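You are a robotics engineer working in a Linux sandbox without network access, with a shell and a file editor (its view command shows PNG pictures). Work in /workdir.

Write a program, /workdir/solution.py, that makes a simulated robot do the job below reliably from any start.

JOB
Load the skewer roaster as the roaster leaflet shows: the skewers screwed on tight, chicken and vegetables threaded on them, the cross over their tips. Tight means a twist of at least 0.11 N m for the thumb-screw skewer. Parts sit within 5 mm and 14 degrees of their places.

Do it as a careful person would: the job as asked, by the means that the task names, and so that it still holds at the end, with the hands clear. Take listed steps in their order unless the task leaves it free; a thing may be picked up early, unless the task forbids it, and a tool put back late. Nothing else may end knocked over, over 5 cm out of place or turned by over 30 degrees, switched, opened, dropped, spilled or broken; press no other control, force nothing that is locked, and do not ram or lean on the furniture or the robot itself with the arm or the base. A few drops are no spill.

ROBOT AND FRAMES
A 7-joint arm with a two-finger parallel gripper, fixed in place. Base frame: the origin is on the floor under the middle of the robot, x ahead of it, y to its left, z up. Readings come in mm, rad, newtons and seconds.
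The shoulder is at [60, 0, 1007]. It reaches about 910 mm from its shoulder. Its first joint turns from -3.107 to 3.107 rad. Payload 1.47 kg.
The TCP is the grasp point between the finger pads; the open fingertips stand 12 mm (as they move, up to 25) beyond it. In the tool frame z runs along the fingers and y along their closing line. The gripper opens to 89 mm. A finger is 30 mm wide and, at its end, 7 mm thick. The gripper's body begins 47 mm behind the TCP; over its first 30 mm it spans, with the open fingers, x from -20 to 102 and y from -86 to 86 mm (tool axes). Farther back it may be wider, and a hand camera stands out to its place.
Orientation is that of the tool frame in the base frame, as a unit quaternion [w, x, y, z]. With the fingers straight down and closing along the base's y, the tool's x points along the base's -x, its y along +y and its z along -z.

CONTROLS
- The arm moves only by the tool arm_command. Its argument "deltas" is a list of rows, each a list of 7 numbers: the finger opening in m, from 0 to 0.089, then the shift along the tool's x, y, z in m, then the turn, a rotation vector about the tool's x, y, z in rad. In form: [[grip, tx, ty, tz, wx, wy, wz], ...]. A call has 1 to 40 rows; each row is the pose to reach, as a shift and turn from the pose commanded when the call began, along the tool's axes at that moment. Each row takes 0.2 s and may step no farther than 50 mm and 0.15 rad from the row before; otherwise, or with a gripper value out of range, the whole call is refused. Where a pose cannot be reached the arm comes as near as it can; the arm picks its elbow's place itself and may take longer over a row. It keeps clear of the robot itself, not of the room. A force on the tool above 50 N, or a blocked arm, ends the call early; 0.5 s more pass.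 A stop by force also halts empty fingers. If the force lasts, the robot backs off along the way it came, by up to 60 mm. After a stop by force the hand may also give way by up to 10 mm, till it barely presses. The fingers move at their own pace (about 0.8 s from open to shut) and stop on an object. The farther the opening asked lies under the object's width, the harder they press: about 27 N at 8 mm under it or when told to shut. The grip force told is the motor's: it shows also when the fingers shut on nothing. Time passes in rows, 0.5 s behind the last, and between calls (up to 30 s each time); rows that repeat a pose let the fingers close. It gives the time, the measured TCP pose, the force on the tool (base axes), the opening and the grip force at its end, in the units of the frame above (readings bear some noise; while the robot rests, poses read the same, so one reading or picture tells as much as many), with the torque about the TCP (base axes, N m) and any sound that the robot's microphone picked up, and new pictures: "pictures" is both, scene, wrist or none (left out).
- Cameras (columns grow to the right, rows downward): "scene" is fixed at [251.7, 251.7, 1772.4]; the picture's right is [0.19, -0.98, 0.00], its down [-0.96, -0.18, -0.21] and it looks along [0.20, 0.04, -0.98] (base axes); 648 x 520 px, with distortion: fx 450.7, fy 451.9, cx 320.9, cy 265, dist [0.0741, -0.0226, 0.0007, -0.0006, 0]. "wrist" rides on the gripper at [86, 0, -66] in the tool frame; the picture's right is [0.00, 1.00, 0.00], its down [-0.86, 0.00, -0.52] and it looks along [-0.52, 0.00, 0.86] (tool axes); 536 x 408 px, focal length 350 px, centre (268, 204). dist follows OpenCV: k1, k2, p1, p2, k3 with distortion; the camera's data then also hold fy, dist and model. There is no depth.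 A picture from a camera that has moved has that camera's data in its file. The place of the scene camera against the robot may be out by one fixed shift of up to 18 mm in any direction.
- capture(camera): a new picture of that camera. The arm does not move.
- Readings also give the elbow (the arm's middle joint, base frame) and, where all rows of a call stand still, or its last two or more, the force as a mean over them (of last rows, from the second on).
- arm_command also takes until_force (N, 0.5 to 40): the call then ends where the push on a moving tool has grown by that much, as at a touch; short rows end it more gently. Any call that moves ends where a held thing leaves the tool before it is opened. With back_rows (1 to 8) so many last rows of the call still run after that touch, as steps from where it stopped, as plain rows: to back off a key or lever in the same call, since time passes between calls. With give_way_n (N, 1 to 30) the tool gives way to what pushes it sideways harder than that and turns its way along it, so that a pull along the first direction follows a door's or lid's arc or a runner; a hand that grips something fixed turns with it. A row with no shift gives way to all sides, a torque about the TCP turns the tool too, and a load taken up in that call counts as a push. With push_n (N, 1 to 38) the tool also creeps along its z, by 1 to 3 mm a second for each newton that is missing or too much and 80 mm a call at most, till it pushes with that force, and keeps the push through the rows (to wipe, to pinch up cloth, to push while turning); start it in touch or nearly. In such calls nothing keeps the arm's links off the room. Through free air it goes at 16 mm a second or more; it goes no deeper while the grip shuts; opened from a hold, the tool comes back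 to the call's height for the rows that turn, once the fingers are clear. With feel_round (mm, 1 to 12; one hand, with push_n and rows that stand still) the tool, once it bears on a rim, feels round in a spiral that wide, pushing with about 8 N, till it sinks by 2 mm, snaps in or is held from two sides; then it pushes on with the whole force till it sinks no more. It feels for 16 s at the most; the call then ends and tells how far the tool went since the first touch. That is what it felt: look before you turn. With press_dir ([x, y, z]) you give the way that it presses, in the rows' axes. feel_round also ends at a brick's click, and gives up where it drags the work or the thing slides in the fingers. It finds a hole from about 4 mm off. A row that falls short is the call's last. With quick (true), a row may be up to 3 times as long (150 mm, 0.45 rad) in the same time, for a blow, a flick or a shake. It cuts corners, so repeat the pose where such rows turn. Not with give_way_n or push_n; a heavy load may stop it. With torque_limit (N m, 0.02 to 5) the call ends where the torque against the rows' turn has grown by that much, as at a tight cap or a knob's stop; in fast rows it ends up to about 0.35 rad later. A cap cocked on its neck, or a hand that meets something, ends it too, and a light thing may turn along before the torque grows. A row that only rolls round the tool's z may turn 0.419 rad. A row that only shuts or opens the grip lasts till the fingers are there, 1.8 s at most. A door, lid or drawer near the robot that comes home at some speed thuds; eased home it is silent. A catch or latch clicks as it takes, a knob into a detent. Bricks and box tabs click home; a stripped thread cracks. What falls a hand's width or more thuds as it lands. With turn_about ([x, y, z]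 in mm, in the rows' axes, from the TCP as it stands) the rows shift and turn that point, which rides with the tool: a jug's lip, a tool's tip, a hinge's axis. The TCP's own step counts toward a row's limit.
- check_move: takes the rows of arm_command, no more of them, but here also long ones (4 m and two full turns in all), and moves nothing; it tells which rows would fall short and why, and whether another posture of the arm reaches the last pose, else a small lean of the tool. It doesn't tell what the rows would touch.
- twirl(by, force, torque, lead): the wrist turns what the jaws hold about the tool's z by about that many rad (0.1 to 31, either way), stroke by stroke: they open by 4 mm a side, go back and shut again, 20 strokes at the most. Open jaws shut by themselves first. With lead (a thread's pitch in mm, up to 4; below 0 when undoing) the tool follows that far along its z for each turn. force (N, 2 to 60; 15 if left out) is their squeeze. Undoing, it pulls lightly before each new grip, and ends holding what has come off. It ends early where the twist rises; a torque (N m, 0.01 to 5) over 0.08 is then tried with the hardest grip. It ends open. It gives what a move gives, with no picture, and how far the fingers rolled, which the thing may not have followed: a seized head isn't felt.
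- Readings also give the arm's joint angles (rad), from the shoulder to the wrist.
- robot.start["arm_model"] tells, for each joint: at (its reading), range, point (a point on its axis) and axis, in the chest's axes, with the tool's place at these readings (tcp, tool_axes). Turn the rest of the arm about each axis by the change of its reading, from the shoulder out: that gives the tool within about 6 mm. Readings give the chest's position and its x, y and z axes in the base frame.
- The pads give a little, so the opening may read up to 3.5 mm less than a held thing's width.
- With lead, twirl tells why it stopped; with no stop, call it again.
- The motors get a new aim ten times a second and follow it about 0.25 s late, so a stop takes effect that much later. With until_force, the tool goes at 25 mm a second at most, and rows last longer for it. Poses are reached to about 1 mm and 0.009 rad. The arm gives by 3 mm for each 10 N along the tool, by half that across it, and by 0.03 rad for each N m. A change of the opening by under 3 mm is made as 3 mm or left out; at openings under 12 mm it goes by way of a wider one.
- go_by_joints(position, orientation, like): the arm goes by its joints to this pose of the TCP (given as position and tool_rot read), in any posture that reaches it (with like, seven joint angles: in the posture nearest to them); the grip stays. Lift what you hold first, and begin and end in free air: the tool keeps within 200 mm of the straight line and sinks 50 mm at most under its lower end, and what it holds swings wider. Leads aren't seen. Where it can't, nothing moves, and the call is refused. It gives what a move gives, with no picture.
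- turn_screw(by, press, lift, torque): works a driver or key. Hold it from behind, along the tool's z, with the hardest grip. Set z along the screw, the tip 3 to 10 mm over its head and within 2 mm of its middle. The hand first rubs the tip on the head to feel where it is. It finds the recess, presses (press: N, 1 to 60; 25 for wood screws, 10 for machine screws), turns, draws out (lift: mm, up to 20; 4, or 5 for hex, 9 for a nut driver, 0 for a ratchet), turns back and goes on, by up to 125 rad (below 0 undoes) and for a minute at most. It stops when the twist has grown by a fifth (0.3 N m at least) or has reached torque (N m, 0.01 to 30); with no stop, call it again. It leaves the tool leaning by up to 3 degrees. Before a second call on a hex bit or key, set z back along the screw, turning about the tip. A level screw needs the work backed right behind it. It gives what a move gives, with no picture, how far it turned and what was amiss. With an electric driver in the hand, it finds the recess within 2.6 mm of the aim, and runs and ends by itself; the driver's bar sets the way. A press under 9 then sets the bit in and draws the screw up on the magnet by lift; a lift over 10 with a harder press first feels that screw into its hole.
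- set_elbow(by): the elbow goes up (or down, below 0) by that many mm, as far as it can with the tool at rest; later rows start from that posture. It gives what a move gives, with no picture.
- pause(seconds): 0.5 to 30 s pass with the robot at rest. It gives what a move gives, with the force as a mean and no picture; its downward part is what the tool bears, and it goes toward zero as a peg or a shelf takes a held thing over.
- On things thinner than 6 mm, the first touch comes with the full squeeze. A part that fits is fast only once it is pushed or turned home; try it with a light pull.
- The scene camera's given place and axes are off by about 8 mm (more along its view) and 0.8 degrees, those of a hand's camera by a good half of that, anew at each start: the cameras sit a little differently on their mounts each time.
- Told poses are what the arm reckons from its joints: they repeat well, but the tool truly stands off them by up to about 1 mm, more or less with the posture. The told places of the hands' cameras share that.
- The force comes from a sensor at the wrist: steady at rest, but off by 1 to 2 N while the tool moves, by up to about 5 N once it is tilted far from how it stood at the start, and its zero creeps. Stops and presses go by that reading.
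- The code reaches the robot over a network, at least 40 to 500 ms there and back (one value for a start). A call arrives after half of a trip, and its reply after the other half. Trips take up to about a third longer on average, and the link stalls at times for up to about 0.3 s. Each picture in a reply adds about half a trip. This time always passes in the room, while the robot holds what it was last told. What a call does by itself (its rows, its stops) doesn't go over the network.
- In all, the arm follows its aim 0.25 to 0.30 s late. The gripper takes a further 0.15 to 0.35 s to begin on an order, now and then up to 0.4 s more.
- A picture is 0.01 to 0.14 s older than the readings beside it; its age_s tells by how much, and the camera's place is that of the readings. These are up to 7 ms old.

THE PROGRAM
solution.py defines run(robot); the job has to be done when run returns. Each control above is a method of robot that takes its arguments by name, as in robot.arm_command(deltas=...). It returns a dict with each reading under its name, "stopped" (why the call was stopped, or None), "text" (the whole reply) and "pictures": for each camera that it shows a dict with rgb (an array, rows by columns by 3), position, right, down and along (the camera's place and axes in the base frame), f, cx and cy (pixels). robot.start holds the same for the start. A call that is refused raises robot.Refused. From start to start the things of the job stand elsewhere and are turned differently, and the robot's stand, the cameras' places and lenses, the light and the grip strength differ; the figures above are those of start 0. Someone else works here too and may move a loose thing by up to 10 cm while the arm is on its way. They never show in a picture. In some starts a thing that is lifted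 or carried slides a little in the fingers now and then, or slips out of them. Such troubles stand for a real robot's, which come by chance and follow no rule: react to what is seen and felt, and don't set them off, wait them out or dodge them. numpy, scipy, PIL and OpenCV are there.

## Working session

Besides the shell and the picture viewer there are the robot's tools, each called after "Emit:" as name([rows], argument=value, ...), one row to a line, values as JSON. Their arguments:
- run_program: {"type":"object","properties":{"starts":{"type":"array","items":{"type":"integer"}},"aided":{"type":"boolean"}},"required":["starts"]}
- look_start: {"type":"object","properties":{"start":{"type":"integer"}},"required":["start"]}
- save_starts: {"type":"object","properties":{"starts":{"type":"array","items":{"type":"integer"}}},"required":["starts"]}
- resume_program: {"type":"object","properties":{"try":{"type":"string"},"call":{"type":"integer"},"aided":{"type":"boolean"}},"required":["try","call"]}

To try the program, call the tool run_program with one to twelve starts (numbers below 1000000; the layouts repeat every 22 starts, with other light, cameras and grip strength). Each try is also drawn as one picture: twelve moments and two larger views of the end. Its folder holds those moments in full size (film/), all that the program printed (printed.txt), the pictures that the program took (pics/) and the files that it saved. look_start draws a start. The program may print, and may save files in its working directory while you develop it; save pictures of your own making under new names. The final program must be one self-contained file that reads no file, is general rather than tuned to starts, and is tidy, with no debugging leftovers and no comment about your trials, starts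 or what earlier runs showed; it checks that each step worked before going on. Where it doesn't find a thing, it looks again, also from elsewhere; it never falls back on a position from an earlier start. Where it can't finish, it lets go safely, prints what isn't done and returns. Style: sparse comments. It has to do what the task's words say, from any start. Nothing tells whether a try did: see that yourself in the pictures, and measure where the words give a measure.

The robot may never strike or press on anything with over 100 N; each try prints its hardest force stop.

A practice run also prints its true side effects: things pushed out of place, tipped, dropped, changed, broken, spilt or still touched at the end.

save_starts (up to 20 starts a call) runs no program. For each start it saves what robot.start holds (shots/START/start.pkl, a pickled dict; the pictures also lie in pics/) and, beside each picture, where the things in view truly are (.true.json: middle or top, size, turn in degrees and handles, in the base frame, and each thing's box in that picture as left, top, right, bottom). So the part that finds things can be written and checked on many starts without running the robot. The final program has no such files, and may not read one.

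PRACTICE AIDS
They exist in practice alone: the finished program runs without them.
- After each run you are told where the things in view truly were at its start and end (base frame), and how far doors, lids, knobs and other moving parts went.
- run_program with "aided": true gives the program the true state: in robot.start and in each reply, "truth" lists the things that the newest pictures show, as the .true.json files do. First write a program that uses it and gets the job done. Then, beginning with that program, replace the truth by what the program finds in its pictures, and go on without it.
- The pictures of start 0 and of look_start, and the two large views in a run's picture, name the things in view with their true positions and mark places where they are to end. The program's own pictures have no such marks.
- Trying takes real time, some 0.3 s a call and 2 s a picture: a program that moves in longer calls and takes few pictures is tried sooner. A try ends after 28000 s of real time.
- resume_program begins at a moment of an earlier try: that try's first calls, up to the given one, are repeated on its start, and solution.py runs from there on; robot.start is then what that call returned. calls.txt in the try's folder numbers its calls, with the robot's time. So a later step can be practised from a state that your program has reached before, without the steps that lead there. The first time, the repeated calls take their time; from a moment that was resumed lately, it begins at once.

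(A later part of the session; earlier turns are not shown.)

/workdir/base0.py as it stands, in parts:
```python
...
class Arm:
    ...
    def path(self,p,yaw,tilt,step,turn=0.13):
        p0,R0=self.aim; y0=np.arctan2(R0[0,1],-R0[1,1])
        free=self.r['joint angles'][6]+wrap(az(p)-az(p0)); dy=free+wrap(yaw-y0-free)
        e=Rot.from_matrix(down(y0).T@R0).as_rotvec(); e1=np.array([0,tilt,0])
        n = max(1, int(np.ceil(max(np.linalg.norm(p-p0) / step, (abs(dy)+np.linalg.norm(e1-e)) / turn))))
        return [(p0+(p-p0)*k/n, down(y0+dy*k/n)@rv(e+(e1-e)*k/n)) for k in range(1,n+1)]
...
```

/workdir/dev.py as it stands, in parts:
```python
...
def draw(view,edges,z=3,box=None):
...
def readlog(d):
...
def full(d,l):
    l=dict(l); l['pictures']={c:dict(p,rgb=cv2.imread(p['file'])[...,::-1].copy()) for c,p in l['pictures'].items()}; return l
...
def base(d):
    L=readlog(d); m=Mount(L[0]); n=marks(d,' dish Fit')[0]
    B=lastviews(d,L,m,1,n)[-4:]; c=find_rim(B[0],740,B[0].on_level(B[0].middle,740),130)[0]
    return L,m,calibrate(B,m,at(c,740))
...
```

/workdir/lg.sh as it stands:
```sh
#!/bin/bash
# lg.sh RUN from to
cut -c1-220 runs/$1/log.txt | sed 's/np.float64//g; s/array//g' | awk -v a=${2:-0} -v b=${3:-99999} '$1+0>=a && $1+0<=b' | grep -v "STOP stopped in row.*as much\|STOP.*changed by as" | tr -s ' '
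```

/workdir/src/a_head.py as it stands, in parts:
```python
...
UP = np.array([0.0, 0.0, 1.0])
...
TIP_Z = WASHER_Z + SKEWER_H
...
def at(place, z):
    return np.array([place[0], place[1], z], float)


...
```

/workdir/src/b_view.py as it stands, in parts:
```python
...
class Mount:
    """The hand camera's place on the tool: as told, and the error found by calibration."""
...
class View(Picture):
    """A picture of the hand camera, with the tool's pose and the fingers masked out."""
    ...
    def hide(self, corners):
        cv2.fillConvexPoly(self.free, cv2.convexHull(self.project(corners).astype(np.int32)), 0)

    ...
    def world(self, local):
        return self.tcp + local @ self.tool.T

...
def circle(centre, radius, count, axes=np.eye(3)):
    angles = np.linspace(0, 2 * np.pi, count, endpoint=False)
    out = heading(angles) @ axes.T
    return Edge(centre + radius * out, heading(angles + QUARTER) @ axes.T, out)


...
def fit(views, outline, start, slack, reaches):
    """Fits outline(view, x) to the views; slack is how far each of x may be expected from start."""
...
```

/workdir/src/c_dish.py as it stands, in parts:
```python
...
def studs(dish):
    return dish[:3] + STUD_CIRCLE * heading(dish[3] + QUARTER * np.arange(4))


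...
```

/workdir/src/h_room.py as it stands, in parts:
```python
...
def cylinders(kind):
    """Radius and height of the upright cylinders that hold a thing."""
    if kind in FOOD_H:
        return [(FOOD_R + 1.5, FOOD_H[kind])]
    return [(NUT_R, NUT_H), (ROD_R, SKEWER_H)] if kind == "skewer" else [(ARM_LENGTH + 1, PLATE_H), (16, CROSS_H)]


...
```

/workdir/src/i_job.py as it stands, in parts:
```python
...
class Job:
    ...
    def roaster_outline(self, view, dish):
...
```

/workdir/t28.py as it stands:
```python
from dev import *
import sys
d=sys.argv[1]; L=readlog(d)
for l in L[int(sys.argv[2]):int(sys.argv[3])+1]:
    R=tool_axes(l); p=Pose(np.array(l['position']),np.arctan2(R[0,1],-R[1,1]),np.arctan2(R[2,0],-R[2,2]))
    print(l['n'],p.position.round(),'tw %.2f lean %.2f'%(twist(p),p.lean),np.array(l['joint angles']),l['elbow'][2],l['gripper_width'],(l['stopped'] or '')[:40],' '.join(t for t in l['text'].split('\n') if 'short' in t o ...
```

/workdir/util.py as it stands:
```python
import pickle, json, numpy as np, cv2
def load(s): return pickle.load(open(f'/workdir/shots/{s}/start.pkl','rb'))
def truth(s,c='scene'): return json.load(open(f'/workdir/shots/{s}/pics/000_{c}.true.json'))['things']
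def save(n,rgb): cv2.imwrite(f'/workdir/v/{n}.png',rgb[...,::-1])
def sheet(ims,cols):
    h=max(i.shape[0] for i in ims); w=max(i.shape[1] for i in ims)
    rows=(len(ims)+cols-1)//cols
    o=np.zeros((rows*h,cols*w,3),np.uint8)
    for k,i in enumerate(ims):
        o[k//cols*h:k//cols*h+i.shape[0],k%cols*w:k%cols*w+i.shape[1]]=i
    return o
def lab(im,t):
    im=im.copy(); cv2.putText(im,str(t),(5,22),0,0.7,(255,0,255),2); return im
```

```bash
cd /workdir; ./lg.sh 023_start68 30 9999 | cut -c1-170
```

```text
30 redo [-2.14 1.55 -8.99] 0.014
31 redo [-0.44 -4.45 -9.09] 0.011
32 redo [ 3.76 -0.65 8.91] 0.017
33 redo [-0.04 0.05 0.11] 0.012
40 == screw_on 2
42 TROUBLE the skewer is not where it was
44 redo [ 0.83 -0.53 1.1 ] 0.003
45 == screw_on 2
46 redo [-1.22 0.36 -0.07] 0.003
49 refine [ 0.04 -0.22 -0.16] 0.959 0.919 74
49 take [677.12 18.7 743.69] twist -0.03 lean 0.0 room 33.568 ERR [ 0.12 -0.3 -0.31] -42
51 grip 4.7 26.5 [ 0.98 -0.2 -0.17]
52 in hand 0 [-0.08 0.12 0.02] [] 0.918 grip 4.7 26.6 TRUE [-0.87 -0.65 -0.1 ] tilt 0
54 redo [ 1.03 0.05 -0.45] 0.005
55 track [ 0.71 -0.91 0.02 0. ] 0.058 154
58 dish again [53.74 -2.71 0.57 -0.01] 0.998
60 redo [ 7.78 3.87 24.65] 0.03
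61 STOP stopped in row 3: the force on the tool passed its limit at 56 N (the 
61 TROUBLE the arm was stopped: stopped in row 3: the force on the tool passed its limit at 56 N (the readings are from after the stop); the commanded pose is now the mea
62 redo [ 1.49 -0.16 -0.65] 0.005
69 == screw_on 2
72 refine [ 0.02 -0.04 -0.51] 0.869 0.892 74
72 take [661.57 224.88 744.98] twist -0.096 lean 0.0 room 59.963 ERR [ 0.57 -0.12 -1.02] 25
74 grip 4.7 27.2 [-0.17 0.22 -0.17]
75 in hand 0 [-0.24 -0.46 0. ] [] 0.873 grip 4.7 26.5 TRUE [-0.58 -1.21 -0.95] tilt 0
76 redo [1.58 2.94 3.37] 0.019
77 redo [0.28 1.84 1.67] 0.005
78 track [-4.95 -2.31 0.02 -0.01] 0.149 168
79 redo [-0.12 -3.66 -5.01] 0.018
82 dish again [-15.98 -7.04 0.57 0.08] 0.97
84 redo [ 4.6 9.68 16.77] 0.031
85 STOP stopped in row 3: the arm was blocked (hand on something outside); the
85 TROUBLE the arm was stopped: stopped in row 3: the arm was blocked (hand on something outside); the commanded pose is now the measured one
92 == screw_on 2
94 TROUBLE the skewer is not where it was
96 == screw_on 2
99 refine [ 0.09 -0.13 -0.2 ] 0.87 0.878 74
99 take [641.18 216.61 745.79] twist -0.095 lean 0.0 room 58.954 ERR [ 0.18 -0.39 -0.21] 25
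101 grip 4.7 26.7 [-0.28 0.09 0.32]
102 in hand 0 [ 0.13 -0.6 0.01] [] 0.778 grip 4.7 26.3 TRUE [-0.54 -0.38 -0.03] tilt 0
103 redo [1.78 3.97 3.26] 0.024
104 redo [0.88 0.67 1.26] 0.005
105 redo [0.78 0.37 1.16] 0.006
105 track [-1.41 -2.54 -0.03 -0.01] 0.074 162
106 redo [ 0.1 -1.7 -5.21] 0.038
109 dish again [-16.01 -10.12 0.75 0.1 ] 0.991
111 redo [ 5.53 8.06 14.76] 0.03
112 redo [ 4.53 6.86 14.66] 0.025
113 STOP stopped in row 3: the force on the tool passed its limit at 55 N (the 
113 TROUBLE the arm was stopped: stopped in row 3: the force on the tool passed its limit at 55 N (the readings are from after the stop); the commanded pose is now the me
120 == screw_on 2
122 redo [-0.95 -0.38 0.45] 0.004
123 TROUBLE the skewer is not where it was
125 == screw_on 2
128 refine [ 0. -0.02 -0.02] 0.897 0.851 74
128 take [624.33 206.61 745.77] twist -0.089 lean 0.0 room 58.936 ERR [ 0.33 -0.39 -0.23] 25
130 grip 4.7 26.5 [ 0.67 -0.11 -0.46]
131 in hand 0 [-0.12 -0.35 0. ] [] 0.754 grip 4.7 26.0 TRUE [-0.12 -0.48 -0.53] tilt 0
132 redo [2.39 3.04 2.75] 0.025
133 redo [0.79 1.84 1.45] 0.007
134 track [ 2.9 -1.74 0.06 0. ] 0.079 152
135 redo [-0.31 -2.36 -4.41] 0.035
138 dish again [-18.61 -11.96 0.79 0.12] 0.974
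140 redo [ 7.09 7.38 15.05] 0.031
141 redo [ 5.59 6.18 14.65] 0.024
142 STOP stopped in row 3: the force on the tool passed its limit at 54 N (the 
142 TROUBLE the arm was stopped: stopped in row 3: the force on the tool passed its limit at 54 N (the readings are from after the stop); the commanded pose is now the me
143 redo [0.78 1.01 0.55] 0.002
150 END calls 150 sim 423.0 cpu 54.268
```

```bash
cd /workdir && ./lg.sh 023_start70 0 9999 | grep -v "redo\|refine" | cut -c1-150 | head -130
```

```text
0 == find_dish
8 dish Fit(x=([ 448.34, -170.13, 739.62, 0.78]), support=(0.9837209302325581), seen=np.int64(1290)) [-3.72 4.67 3.27]
8 == take_stock
12 survey [564.71 95.5 739.62] ['ch', 'ch', 'co', 'co', 'ch', 'ch', 'pe', 'ch', 'ch', 'ch', 'ch', 'pe']
17 survey [ 331.97 -435.76 739.62] ['sk', 'sk', 'sk', 'sk', 'cr']
17 leaflet [ 624.17 -265.04 739.62] 0.058 0.704
17 == screw_on 0
20 take [ 397.4 -359.13 744.28] twist 0.031 lean 0.0 room 22.192 ERR [ 0.4 -0.13 0.28] 3
22 grip 4.9 26.3 [ 0.8 -0.47 0.04]
24 in hand 0 [ 0.36 -0.56 -0. ] [] 0.773 grip 4.9 26.7 TRUE [-0.79 -0.09 -0.24] tilt 0
27 track [-0.46 0.52 -0.11 -0. ] 0.972 142
27 in hand 1 [0. 0. 0.5] [] 0.818 grip 4.9 26.7 TRUE [-0.37 -0.47 -0.08] tilt 0
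29 stud True [-0.18 0.19 1.16] [-0.64 -0.06 99.51]
32 pull -0.5 [-2.54 -1.43 -1.71] [-0.8 -0.5 -0.9]
33 == run_down 0
45 == tighten 0
48 track [-0.28 -0.53 -0.33 0.01] 0.976 210
75 tighten 1.678 0.55 [0.02 0.08 0.13 0.1 0.12 0.18] zero 0.026 creep 0
78 == screw_on 1
82 take [ 329.17 -355.61 743.19] twist -0.124 lean 0.0 room 33.594 ERR [ 0.17 0.39 -0.81] 3
84 grip 4.9 25.9 [ 0.23 -0.29 -0.38]
85 in hand 0 [ 0.49 -0.12 -0. ] [] 0.912 grip 4.9 26.4 TRUE [-0.48 -0.31 -1.12] tilt 0
87 track [ 0.06 -0.17 0.11 0. ] 0.981 155
87 in hand 1 [ 0.01 -0.02 0.01] [] 0.783 grip 4.9 26.6 TRUE [ 0.25 0.05 -1.1 ] tilt 0
89 stud True [ 0.07 -0.17 0.37] [ 0.31 -0.19 98.61]
92 pull -0.7 [-1.34 -0.12 -3.32] [-2.2 0.3 -1.5]
93 == run_down 1
104 == tighten 1
105 track [-0.39 -0.12 -0.17 -0. ] 0.933 178
132 tighten -2.625 0.55 [0.01 0.07 0.08 0.07 0.12 0.23] zero 0.034 creep 0
133 == screw_on 3
137 take [ 392.55 -458.71 743.78] twist 0.158 lean 0.0 room 22.126 ERR [67.55 -3.71 -0.22] 3
139 grip 4.9 27.0 [ 0.75 -0.39 0.24]
140 in hand 0 [ 3.25 -0.33 0.03] [] 0.725 grip 4.9 26.8 TRUE [-52.47 45.64 7.3 ] tilt 0
143 track [ 0.01 0.33 -0.11 0. ] 0.963 164
143 in hand 1 [ 0. -0.02 0.35] [] 0.71 grip 4.9 26.5 TRUE [71.79 36.54 21. ] tilt 0
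146 TROUBLE a pose is out of reach
155 == screw_on 3
157 TROUBLE the skewer is not where it was
159 == screw_on 3
162 take [ 424.26 -391.26 743.31] twist 0.036 lean 0.0 room 34.477 ERR [99.26 63.74 -0.69] 3
164 grip 4.9 26.2 [-0.26 -0.24 -0.09]
165 in hand 0 [ 0.53 0.38 -0. ] [] 0.897 grip 4.9 26.2 TRUE [-25. 114.41 7.8 ] tilt 0
168 track [ 0.85 -5.68 0.22 0.1 ] 0.704 159
168 in hand 1 [-0. -0.01 0.33] [] 0.738 grip 4.9 26.3 TRUE [64.76 34.73 20.14] tilt 0
170 stud True [ 0.96 -0.37 0.36] [ 0.65 -0.24 99.22]
173 pull 2.9 [-0.34 -0.31 0.17] [-0.1 -0.1 -0.4]
175 track [ 0.19 -0.56 0.05 0.01] 0.825 154
175 in hand 1 [ 0.01 -0.01 0.46] [] 0.676 grip 4.9 26.1 TRUE [66.59 30.27 20.37] tilt 0
177 stud True [-0.06 0.18 -0.1 ] [ 0.66 -0.25 99.68]
180 pull 2.4 [ 0.04 -0.24 0.38] [-0.3 0. -0.7]
180 TROUBLE the thread does not catch
187 == screw_on 3
191 take [ 397.36 -359.4 743.36] twist 0.032 lean 0.0 room 34.638 ERR [72.36 95.6 -0.64] 3
193 grip 4.9 25.6 [ 0.64 -0.1 0.15]
194 in hand 0 [ 0.46 -0.47 -0. ] [] 0.91 grip 4.9 26.5 TRUE [ 17.03 118.77 7.6 ] tilt 0
197 track [ 0.16 -0.04 -0.07 0. ] 0.885 148
197 in hand 1 [ 0.01 -0.01 0.22] [] 0.708 grip 4.9 26.1 TRUE [68.25 30.86 20.25] tilt 0
200 stud True [-0.07 0.52 0.52] [-0.31 -0.21 99.35]
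203 pull 2.6 [-0.2 -0.09 0.1 ] [-0.1 -0.5 -0.7]
205 track [ 0.17 -0.03 -0.11 0. ] 0.871 155
205 in hand 1 [ 0. -0.01 1.05] [] 0.824 grip 4.9 26.3 TRUE [69.12 29.76 19.49] tilt 0
207 stud True [ 0.25 0.11 -0.63] [ -0.31 -0.22 100.4 ]
210 pull 2.9 [-0.45 -0.43 -0.15] [-0.1 -0.2 -0.6]
210 TROUBLE the thread does not catch
218 == screw_on 3
221 take [ 397.07 -359.57 743.57] twist 0.032 lean 0.0 room 34.633 ERR [72.07 95.43 -0.43] 3
223 grip 4.9 26.5 [ 0.23 -0.03 0.14]
224 in hand 0 [ 0.48 -0.44 0.01] [] 0.941 grip 4.9 26.6 TRUE [ 16.12 118.52 7.74] tilt 0
226 track [ 0.07 -0.2 -0.3 0. ] 0.897 145
226 in hand 1 [ 0. -0. -0.3] [] 0.761 grip 4.9 26.0 TRUE [68.44 29.06 21.48] tilt 0
228 stud True [0.21 0.16 1.34] [ 0.26 0.14 98.84]
231 pull 2.8 [-0.14 -0.29 -0.12] [-0.2 0.2 -0.6]
233 track [-0.01 0.05 -0.17 -0. ] 0.87 146
233 in hand 1 [-0.01 -0.02 0.39] [] 0.779 grip 4.9 26.5 TRUE [69.16 29.44 19.94] tilt 0
235 stud True [ 0.36 -0.54 0.74] [ 0.25 0.12 99.23]
238 pull 2.9 [-0.17 -0.28 -0.07] [ 0.1 -0.2 -0.6]
238 TROUBLE the thread does not catch
245 == screw_on 3
249 take [ 398.32 -358.7 743.51] twist 0.029 lean 0.0 room 34.524 ERR [73.32 96.3 -0.49] 3
251 grip 4.9 26.9 [ 0.78 0. -0.19]
252 in hand 0 [ 0.65 -0.7 -0.01] [] 0.922 grip 4.9 26.6 TRUE [ 16.6 120.42 7.16] tilt 0
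254 track [-0.23 -0.01 -0.34 0.01] 0.91 144
254 in hand 1 [ 0.01 -0. 0.13] [] 0.746 grip 4.9 26.1 TRUE [68.4 28.82 21.16] tilt 0
256 stud True [ 0.35 -0.12 0.46] [ 0.18 0.03 98.92]
259 pull 3.1 [-0.17 -0.02 0.23] [-0.5 -0.2 -0.4]
261 track [ 0.17 0.35 -0.3 -0.01] 0.868 151
261 in hand 1 [-0.01 -0.02 0.15] [] 0.761 grip 4.9 26.6 TRUE [67.99 29.47 20.4 ] tilt 0
263 stud True [-0.16 0.57 0.41] [ 0.18 0.01 99.06]
266 pull 2.9 [-0.23 -0.09 0.79] [-0.5 -0.2 -0.5]
266 TROUBLE the thread does not catch
273 == screw_on 3
276 take [ 396.73 -358.91 743.36] twist 0.032 lean 0.0 room 34.292 ERR [71.73 96.09 -0.64] 3
278 grip 4.9 26.3 [ 0.27 0.01 -0.25]
279 in hand 0 [ 0.81 -0.12 -0. ] [] 0.941 grip 4.9 26.6 TRUE [ 17.83 118.4 8.35] tilt 0
281 track [-0.11 -0.24 -0.26 0. ] 0.86 143
281 in hand 1 [-0. -0.02 -0.04] [] 0.738 grip 4.9 26.6 TRUE [68.72 28.87 20.4 ] tilt 0
283 stud True [0.51 0.15 0.78] [ 0.84 -0.46 98.69]
286 pull 2.8 [-0.09 -0.25 0.3 ] [-0.3 0. -0.4]
288 track [ 0.06 0.08 -0.01 -0. ] 0.88 150
288 in hand 1 [ 0.01 -0.02 3.52] [] 0.53 grip 4.9 26.7 TRUE [69.25 30.12 17.01] tilt 0
288 TROUBLE the thread does not catch
297 == screw_on 3
301 take [ 396.2 -359.3 743.5] twist 0.033 lean 0.0 room 34.518 ERR [71.2 95.7 -0.5] 3
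303 grip 4.9 26.6 [0.9 0.1 0.32]
304 in hand 0 [ 0.66 -0.64 -0.01] [] 0.853 grip 4.9 26.7 TRUE [ 18.07 118.43 7.32] tilt 0
307 track [ 0.17 0.02 -0.18 0. ] 0.867 150
307 in hand 1 [-0.01 -0.01 -0.22] [] 0.758 grip 4.9 26.3 TRUE [68.24 31.06 21.45] tilt 0
310 stud True [0.28 0.63 1.2 ] [ 0.27 -0.02 99.07]
313 pull 2.8 [-0.04 -0.04 0.1 ] [ 0. -0.2 -0.8]
315 track [-0.2 0.02 -0.28 0. ] 0.876 145
315 in hand 1 [ 0. -0.01 0.73] [] 0.868 grip 4.9 26.4 TRUE [68.5 29.64 19.78] tilt 0
317 stud True [-0.24 0. 0.38] [ 0.28 -0.03 99.8 ]
320 pull 2.6 [-0.12 0.02 0.18] [-0.1 -0.3 -0.8]
320 TROUBLE the thread does not catch
327 END calls 327 sim 1011.5 cpu 49.132
```

```bash
cd /workdir && ./lg.sh 023_start68 0 41 | cut -c1-170; python t28.py 023_start68 20 64 | cut -c1-200
```

```text
0 == find_dish
6 dish Fit(x=([614.26, 231.32, 739.81, 0. ]), support=(0.9832953682611997), seen=np.int64(1317)) [ 3.41 1.62 -5.08]
6 == take_stock
7 redo [-0.04 -0.31 -0.88] 0.007
8 redo [ 0.86 0.29 -0.08] 0.007
11 survey [502.57 498.95 739.81] ['co', 'ch', 'ch', 'co', 'ch', 'ch', 'ch', 'ch', 'ch', 'pe', 'ch', 'pe']
12 redo [-1.29 -0.38 -0.84] 0.005
16 redo [-0.89 0.26 -0.48] 0.003
17 survey [725.96 -36.31 739.81] ['sk', 'sk', 'sk', 'sk', 'cr']
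17 leaflet [801.6 333.64 739.81] 0.814 0.744
17 == screw_on 2
20 refine [ 0.02 -0.06 -0.15] 0.914 0.932 74
20 take [721.74 67.39 743.41] twist -0.101 lean 0.0 room 21.14 ERR [ 0.74 -0.61 -0.59] -43
22 grip 4.7 26.6 [-0.54 -0.29 -0.29]
23 in hand 0 [3.51 0.12 0.01] [] 0.716 grip 4.7 26.1 TRUE [-4.36 -0.6 8.39] tilt 0
25 track [-0.17 0.38 -0.04 0. ] 0.994 164
25 in hand 1 [-0.01 -0. 0.18] [] 0.418 grip 4.7 26.9 TRUE [-3.86 0.62 7.99] tilt 1
26 redo [0.76 0.03 6.01] 0.006
27 redo [ 2.46 -0.57 5.81] 0.015
28 redo [ 3.36 -0.37 5.41] 0.008
28 TROUBLE a pose is out of reach
29 redo [-9.64 4.25 -7.59] 0.024
30 redo [-2.14 1.55 -8.99] 0.014
31 redo [-0.44 -4.45 -9.09] 0.011
32 redo [ 3.76 -0.65 8.91] 0.017
33 redo [-0.04 0.05 0.11] 0.012
40 == screw_on 2
20 [721.  67. 887.] tw -0.10 lean -0.00 [ 0.44  0.85 -0.58  1.14  0.44  1.27 -0.1 ] 1167.8 24.2  
21 [721.  67. 842.] tw -0.10 lean -0.00 [ 0.44  0.89 -0.55  1.2   0.45  1.18 -0.12] 1158.0 24.2  
22 [721.  67. 842.] tw -0.10 lean -0.00 [ 0.44  0.89 -0.55  1.2   0.45  1.18 -0.12] 1158.0 4.7  
23 [721.  67. 851.] tw -0.10 lean -0.00 [ 0.44  0.87 -0.55  1.2   0.45  1.19 -0.12] 1160.9 4.7  
24 [569. 224. 871.] tw 2.39 lean 0.01 [ 0.47  0.39 -0.07  1.81  0.03  0.94 -2.41] 1258.1 4.7  
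25 [562. 230. 871.] tw 2.50 lean 0.01 [ 0.47  0.38 -0.04  1.83  0.02  0.94 -2.52] 1260.0 4.7  
26 [563. 231. 866.] tw 2.50 lean 0.00 [ 0.51  0.39 -0.09  1.84  0.04  0.93 -2.53] 1258.9 4.7  
27 [564. 230. 866.] tw 2.50 lean -0.01 [ 0.51  0.38 -0.09  1.85  0.04  0.9  -2.53] 1260.0 4.7  
28 [565. 231. 865.] tw 2.51 lean -0.01 [ 0.5   0.39 -0.08  1.84  0.04  0.91 -2.54] 1257.9 4.7  
29 [600. 234. 856.] tw 0.00 lean -0.02 [ 0.81  0.58 -0.49  1.65  0.32  1.02 -0.2 ] 1227.0 4.7  
30 [608. 231. 855.] tw -0.00 lean -0.01 [ 0.79  0.59 -0.49  1.62  0.32  1.02 -0.2 ] 1223.9 4.7  
31 [610. 225. 855.] tw 0.00 lean -0.01 [ 0.79  0.59 -0.5   1.63  0.31  1.01 -0.19] 1225.0 4.7  
32 [614. 229. 873.] tw -0.01 lean 0.01 [ 0.8   0.56 -0.5   1.62  0.3   1.02 -0.18] 1229.8 4.7  
33 [610. 230. 864.] tw 0.01 lean 0.00 [ 0.79  0.57 -0.49  1.63  0.31  1.01 -0.2 ] 1228.1 4.7  
34 [610. 230. 864.] tw -0.00 lean 0.00 [ 0.79  0.57 -0.49  1.63  0.31  1.01 -0.19] 1228.0 4.7  
35 [611. 230. 859.] tw -0.00 lean 0.00 [ 0.79  0.58 -0.49  1.63  0.31  1.   -0.19] 1226.9 4.7 stopped in row 7: the force on the tool  
36 [611. 229. 860.] tw -0.00 lean 0.00 [ 0.79  0.58 -0.49  1.63  0.31  1.01 -0.19] 1227.0 4.7  
37 [611. 230. 861.] tw -0.00 lean 0.00 [ 0.79  0.58 -0.49  1.62  0.31  1.01 -0.19] 1226.0 24.2  
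38 [611. 229. 911.] tw 0.00 lean 0.00 [ 0.79  0.52 -0.5   1.56  0.27  1.12 -0.16] 1238.0 24.2  
39 [611. 229. 911.] tw 0.00 lean 0.00 [ 0.79  0.52 -0.5   1.56  0.27  1.12 -0.16] 1238.0 33.9  
40 [611. 230. 915.] tw -0.00 lean 0.00 [ 0.79  0.52 -0.5   1.55  0.26  1.13 -0.16] 1238.8 33.9  
41 [638. 274. 960.] tw 0.64 lean -0.00 [ 0.66  0.64 -0.34  1.2   0.2   1.33 -0.75] 1213.0 88.9  
42 [662. 216. 960.] tw -0.65 lean -0.00 [ 0.71  0.69 -0.59  1.19  0.37  1.37  0.46] 1204.8 88.9  
43 [662. 216. 960.] tw -0.65 lean -0.00 [ 0.71  0.69 -0.59  1.19  0.37  1.37  0.46] 1204.8 88.9  
44 [662. 216. 961.] tw -0.65 lean -0.00 [ 0.71  0.69 -0.59  1.19  0.37  1.37  0.46] 1204.8 88.9  
45 [661. 217. 960.] tw -0.65 lean -0.00 [ 0.72  0.69 -0.59  1.19  0.37  1.37  0.46] 1205.1 88.9  
46 [708.  -9. 956.] tw -0.65 lean 0.00 [ 0.38  0.76 -0.68  1.13  0.46  1.4   0.43] 1192.2 88.9  
47 [710. -10. 956.] tw -0.65 lean 0.00 [ 0.38  0.76 -0.68  1.12  0.46  1.4   0.43] 1191.1 88.9  
48 [709.  52. 956.] tw 0.65 lean 0.00 [ 0.35  0.71 -0.45  1.11  0.29  1.37 -0.79] 1197.9 88.9  
49 [677.  19. 888.] tw -0.03 lean -0.00 [ 0.45  0.64 -0.57  1.47  0.36  1.13 -0.17] 1215.0 23.8  
50 [678.  18. 842.] tw -0.03 lean -0.00 [ 0.46  0.71 -0.57  1.51  0.41  1.04 -0.21] 1201.0 23.8  
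51 [678.  18. 842.] tw -0.03 lean -0.00 [ 0.46  0.71 -0.57  1.51  0.41  1.04 -0.21] 1201.0 4.7  
52 [678.  18. 851.] tw -0.03 lean -0.00 [ 0.46  0.69 -0.57  1.51  0.41  1.06 -0.2 ] 1204.1 4.7  
53 [564. 224. 870.] tw 2.39 lean -0.00 [ 0.47  0.37 -0.06  1.85  0.02  0.93 -2.4 ] 1261.0 4.7  
54 [558. 232. 870.] tw 2.49 lean -0.00 [ 0.47  0.36 -0.04  1.85  0.01  0.92 -2.5 ] 1261.9 4.7  
55 [556. 232. 871.] tw 2.50 lean -0.00 [ 0.47  0.36 -0.03  1.86  0.01  0.92 -2.51] 1262.9 4.7  
56 [ 556.  232. 1000.] tw 2.50 lean -0.00 [ 0.45  0.25 -0.01  1.64  0.    1.26 -2.5 ] 1278.1 4.7  
57 [ 643.  288. 1034.] tw 0.64 lean 0.20 [ 0.59  0.51 -0.25  1.22  0.26  1.28 -0.78] 1238.1 4.7  
58 [ 674.  213. 1034.] tw -0.63 lean 0.20 [ 0.76  0.55 -0.58  1.23  0.18  1.27  0.55] 1233.0 4.7  
59 [624. 229. 901.] tw 2.04 lean 0.02 [ 0.42  0.52 -0.05  1.53  0.06  1.09 -2.08] 1235.0 4.7  
60 [618. 234. 895.] tw 2.54 lean -0.02 [ 0.36  0.5   0.04  1.58 -0.02  1.03 -2.53] 1238.8 4.7  
61 [618. 234. 896.] tw 2.54 lean -0.03 [ 0.39  0.49  0.01  1.59 -0.01  1.03 -2.54] 1240.1 4.7 stopped in row 3: the force on the tool  stopped in row 3: the force on the tool passed its limit at 56 N 
62 [670. 229. 863.] tw -0.00 lean 0.00 [ 0.63  0.76 -0.4   1.3   0.3   1.13 -0.16] 1185.8 4.7  
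63 [668. 229. 864.] tw -0.00 lean -0.00 [ 0.63  0.76 -0.4   1.3   0.3   1.14 -0.16] 1185.8 4.7  
64 [669. 228. 848.] tw -0.00 lean -0.00 [ 0.63  0.78 -0.39  1.32  0.3   1.11 -0.16] 1182.1 4.7 stopped in row 20: the force on the tool 
```

View /workdir/runs/023_start68/film.png

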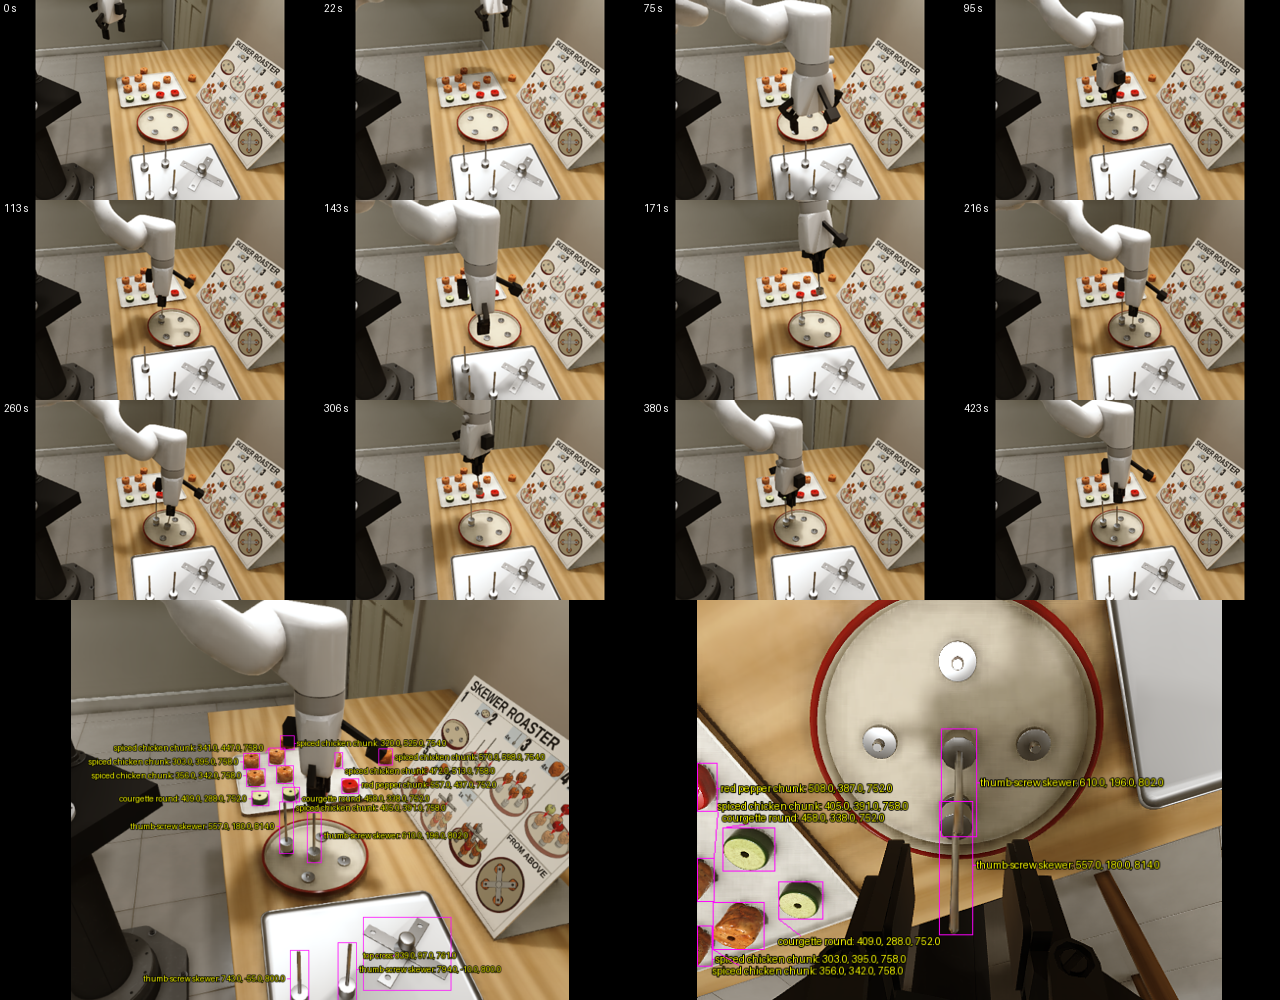

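```bash
cd /workdir && for r in runs/01[5-9]* runs/023*; do python - "$r" <<'E'
import sys,re,os
r=sys.argv[1]
if not os.path.exists(r+'/log.txt'): sys.exit()
step=''
out=[]
for l in open(r+'/log.txt'):
    if ' == ' in l: step=' '.join(l.split()[2:])
    m=re.match(r'(\d+) in hand (\d) \[(.*?)\]',l)
    if m:
        v=[float(x) for x in m.group(3).split()]
        if abs(v[2])>2.5 or abs(v[0])>1.6: out.append('%s %s h%s %s'%(m.group(1),step,m.group(2),v))
    if 'not in the fingers' in l: out.append(l.split()[0]+' '+step+' OUT')
if out: print(r[5:],' | '.join(out))
E
done
```

```text
016_start18 83 screw_on 1 h1 [0.07, -0.04, 11.47]
017_start49 150 screw_on 1 h1 [0.0, 0.0, 3.43]
017_start51 293 thread 0 chicken h0 [-1.75, 0.22, 0.0] | 384 thread 0 courgette h0 [-1.68, -0.55, -0.01] | 465 thread 0 chicken h0 [-1.62, -0.46, 0.01]
019_start51 83 screw_on 2 h1 [0.01, 0.02, 2.87]
019_start55 303 thread 3 chicken OUT
019_start56 448 thread 3 chicken h1 [-1.91, -0.01, 2.05]
023_start50 294 thread 3 chicken OUT
023_start67 24 screw_on 0 h1 [-0.02, -0.01, 3.64]
023_start68 23 screw_on 2 h0 [3.51, 0.12, 0.01]
023_start69 136 screw_on 3 h1 [-0.01, 0.01, 2.86]
023_start70 140 screw_on 3 h0 [3.25, -0.33, 0.03] | 288 screw_on 3 h1 [0.01, -0.02, 3.52]
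```

```bash
cd /workdir && cat > t30.py <<'E'
from dev import *
d='023_start70'; L,m,r=base(d)
class R: pass
job=Job.__new__(Job); job.stacks=[['skewer'],['skewer'],[],[]]
ims=[]
for n,dish in ((168,np.array([448.8,-175.6,739.6,0.89])),(168,np.array([448,-177,739.6,0.785]))):
    v=View(full(d,L[n]),m)
    ims.append(draw(v,job.roaster_outline(v,dish),z=1.4))
save('a',np.hstack(ims))
E
python t30.py; ls v | head -3
```

```text
a.png
b.png
s0.png
```

View /workdir/v/a.png

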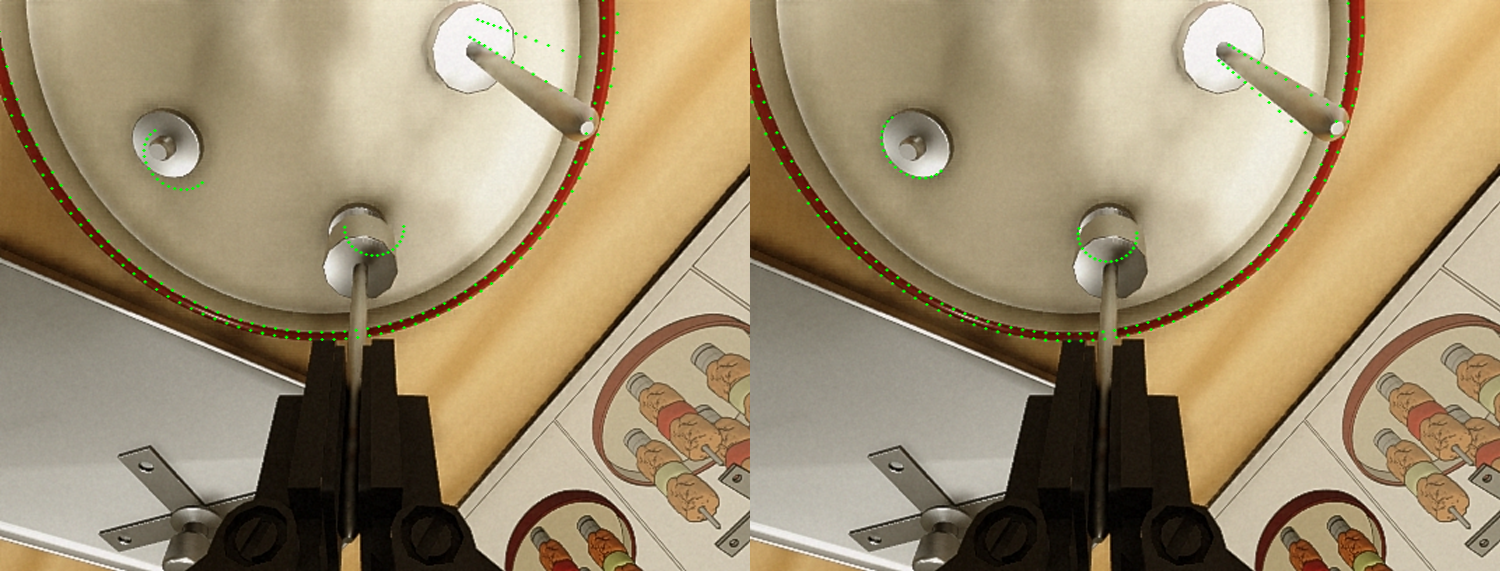

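```bash
cd /workdir && cat > t31.py <<'E'
from dev import *
import sys,re
def states(d):
    S=[]; f=open(f'runs/{d}/states.pkl','rb')
    while True:
        try: S.append(pickle.load(f))
        except EOFError: return S
for d in sys.argv[1:]:
    L=readlog(d); m=Mount(L[0]); S=states(d); vars(m).update(S[-1][4])
    out=[]
    for t in open(f'runs/{d}/log.txt'):
        if ' track ' not in t: continue
        n=int(t.split()[0]); st=[s for s in S if s[0]<n][-1]
        job=Job.__new__(Job); vars(job).update(st[3]); v=View(full(d,L[n]),m)
        if st[1]!='tighten':
            kind={'screw_on':'skewer','cap':'cross'}.get(st[1]) or st[2][1]
            foot=at(v.tcp,0); 
            if kind=='skewer': foot=v.world(np.array([0,0,99.]))
            elif kind=='cross': foot=at(job.dish,job.dish[2]+TIP_Z+14)
            else: foot=studs(job.dish)[st[2][0]]+(TIP_Z+32)*UP
            for radius,height in cylinders(kind):
                v.hide(np.concatenate([circle(foot+z*UP,radius+2,12).points for z in (-3,height)]))
        r=fit([v],job.roaster_outline,job.dish,(3,3,.3,.03),(6,3,2))
        s=fit([v],lambda v,x:job.roaster_outline(v,x)[3:],r.x,0.001,(2,))
        w=fit([v],lambda v,x:job.roaster_outline(v,x)[3:],r.x+[0,0,0,0.08],0.001,(2,))
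        out.append('%s:%.2f/%d/%.2f'%(st[1][:2],s.support,s.seen,w.support))
    print(d[4:],' '.join(out),flush=True)
E
(python t31.py 023_start70 023_start42 023_start50 023_start53 023_start54 > o1.txt &  python t31.py 023_start2 023_start66 023_start67 023_start69 023_start71 023_start72 > o2.txt; wait); cat o1.txt o2.txt
```

```text
start70 sc:0.96/47/0.35 ti:0.99/75/0.25 sc:0.95/22/0.24 ti:0.88/56/0.28 sc:0.96/45/0.41 sc:0.50/44/0.17 sc:0.73/44/0.25 sc:0.55/33/0.36 sc:0.52/42/0.33 sc:0.58/33/0.39 sc:0.49/35/0.48 sc:0.61/33/0.17 sc:0.53/38/0.17 sc:0.47/34/0.33 sc:0.47/36/0.38 sc:0.55/33/0.36 sc:0.48/33/0.48
start42 sc:1.00/35/0.17 ti:0.96/76/0.11 sc:0.97/62/0.41 ti:0.98/83/0.22 sc:0.96/49/0.24 ti:0.88/74/0.40 sc:0.91/47/0.24 ti:0.94/80/0.29 th:0.92/64/0.61 th:0.87/53/0.61 th:0.75/48/0.38 th:0.83/58/0.42 th:0.84/43/0.39 th:0.83/53/0.51 th:0.78/72/0.54 th:0.87/60/0.46 th:0.79/58/0.49 th:0.85/47/0.42 th:0.74/46/0.37 th:0.92/60/0.63 ca:0.00/0/0.00
start50 sc:0.89/55/0.34 ti:0.93/76/0.42 sc:0.94/33/0.26 ti:0.95/64/0.36 sc:1.00/43/0.38 ti:0.94/71/0.24 sc:0.98/51/0.28 ti:0.91/79/0.32 th:0.91/56/0.55 th:0.89/93/0.43 th:0.89/94/0.39 th:0.92/62/0.63 th:0.86/49/0.45 th:0.82/72/0.35 th:0.75/91/0.46 th:0.83/47/0.29 th:0.94/53/0.39 th:0.77/96/0.59 th:0.78/96/0.45 th:0.88/58/0.67 ca:0.00/0/0.00
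start53 sc:0.97/38/0.35 ti:0.97/76/0.20 sc:0.95/61/0.31 ti:0.90/82/0.51 sc:0.98/55/0.43 ti:0.93/75/0.36 sc:0.94/50/0.42 ti:1.00/81/0.34 th:0.85/72/0.68 th:0.77/62/0.36 th:0.91/96/0.41 th:0.82/96/0.35 th:0.95/44/0.49 th:0.91/53/0.44 th:0.92/72/0.51 th:0.84/96/0.47 th:0.81/72/0.70 th:0.89/72/0.29 th:0.66/94/0.36 th:0.85/72/0.56 ca:0.00/0/0.00
start54 sc:0.94/53/0.43 ti:0.95/75/0.27 sc:1.00/30/0.25 ti:0.97/62/0.40 sc:1.00/44/0.36 ti:0.92/75/0.33 sc:1.00/48/0.38 ti:0.90/77/0.34 th:0.95/62/0.57 th:0.91/55/0.50 th:0.90/80/0.40 th:0.81/81/0.35 th:0.88/34/0.46 th:0.88/48/0.43 th:0.79/72/0.38 th:0.88/96/0.35 th:0.84/56/0.52 th:0.89/46/0.39 th:0.98/94/0.49 th:0.71/72/0.43 ca:0.00/0/0.00
start2 sc:1.00/36/0.23 ti:0.93/75/0.26 sc:0.98/58/0.31 ti:0.91/82/0.44 sc:0.98/43/0.29 ti:0.83/86/0.39 sc:0.98/50/0.37 ti:0.93/83/0.39 th:0.89/57/0.42 th:0.82/84/0.45 th:0.81/80/0.51 th:0.89/54/0.67 th:0.77/61/0.40 th:0.86/72/0.47 th:0.70/96/0.44 th:0.81/48/0.29 th:0.83/48/0.19 th:0.88/84/0.46 th:0.76/74/0.43 th:0.88/24/0.42 ca:0.00/0/0.00
start66 sc:0.98/54/0.36 ti:0.92/76/0.32 sc:0.94/32/0.36 ti:0.87/70/0.28 sc:0.89/45/0.30 ti:0.83/65/0.37 sc:0.88/50/0.38 ti:0.87/82/0.24 th:0.66/64/0.50 th:0.77/64/0.56 th:0.59/92/0.46 th:0.71/83/0.43 th:0.54/72/0.52 th:0.71/70/0.41 th:0.71/96/0.43 th:0.81/96/0.45 th:0.40/48/0.25 th:0.70/60/0.44 th:0.55/95/0.48 th:0.66/74/0.40 ca:0.00/0/0.00
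start67 sc:0.92/53/0.46 ti:0.97/75/0.24 sc:0.97/29/0.28 ti:0.92/63/0.41 sc:0.95/42/0.40 ti:0.95/75/0.32 sc:0.96/51/0.54 ti:0.87/78/0.38 th:0.87/53/0.43 th:0.88/86/0.49 th:0.81/89/0.47 th:0.79/58/0.59 th:0.82/50/0.33 th:0.89/72/0.40 th:0.70/96/0.44 th:0.83/48/0.33 th:0.83/46/0.21 th:0.83/94/0.46 th:0.73/94/0.31 th:0.82/68/0.58 ca:0.00/0/0.00
start69 sc:0.96/56/0.41 ti:0.97/76/0.34 sc:0.94/31/0.23 ti:0.93/68/0.30 sc:0.94/54/0.26 ti:0.99/76/0.38 sc:0.98/47/0.26 ti:0.90/77/0.36 th:0.95/58/0.61 th:0.86/63/0.50 th:0.78/94/0.41 th:0.61/80/0.38 th:0.83/36/0.44 th:0.94/49/0.47 th:0.77/96/0.38 th:0.74/96/0.40 th:0.81/48/0.46 th:0.83/46/0.29 th:0.70/84/0.51 th:0.81/83/0.52 ca:0.00/0/0.00
start71 sc:0.97/35/0.32 ti:0.99/76/0.39 sc:1.00/60/0.48 ti:0.91/55/0.54 sc:0.98/56/0.27 ti:0.95/73/0.42 sc:0.92/48/0.40 ti:0.96/76/0.41 th:0.94/51/0.52 th:0.89/61/0.45 th:0.89/70/0.49 th:0.79/70/0.54 th:0.87/67/0.67 th:0.86/58/0.41 th:0.81/58/0.44 th:0.81/58/0.42 th:0.89/45/0.46 th:0.75/44/0.40 th:0.84/70/0.46 th:0.88/56/0.48 ca:0.00/0/0.00
start72 sc:0.96/56/0.19 ti:0.96/76/0.28 sc:0.92/38/0.31 ti:0.97/63/0.29 sc:1.00/43/0.31 ti:0.97/72/0.45 sc:0.94/47/0.33 ti:0.90/81/0.42 th:0.92/64/0.53 th:0.85/59/0.37 th:0.86/76/0.46 th:0.77/70/0.50 th:0.88/48/0.40 th:0.84/63/0.30 th:0.71/84/0.37 th:0.81/94/0.45 th:0.67/58/0.60 th:0.67/48/0.40 th:0.66/82/0.51 th:0.73/84/0.53 ca:0.00/0/0.00
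```

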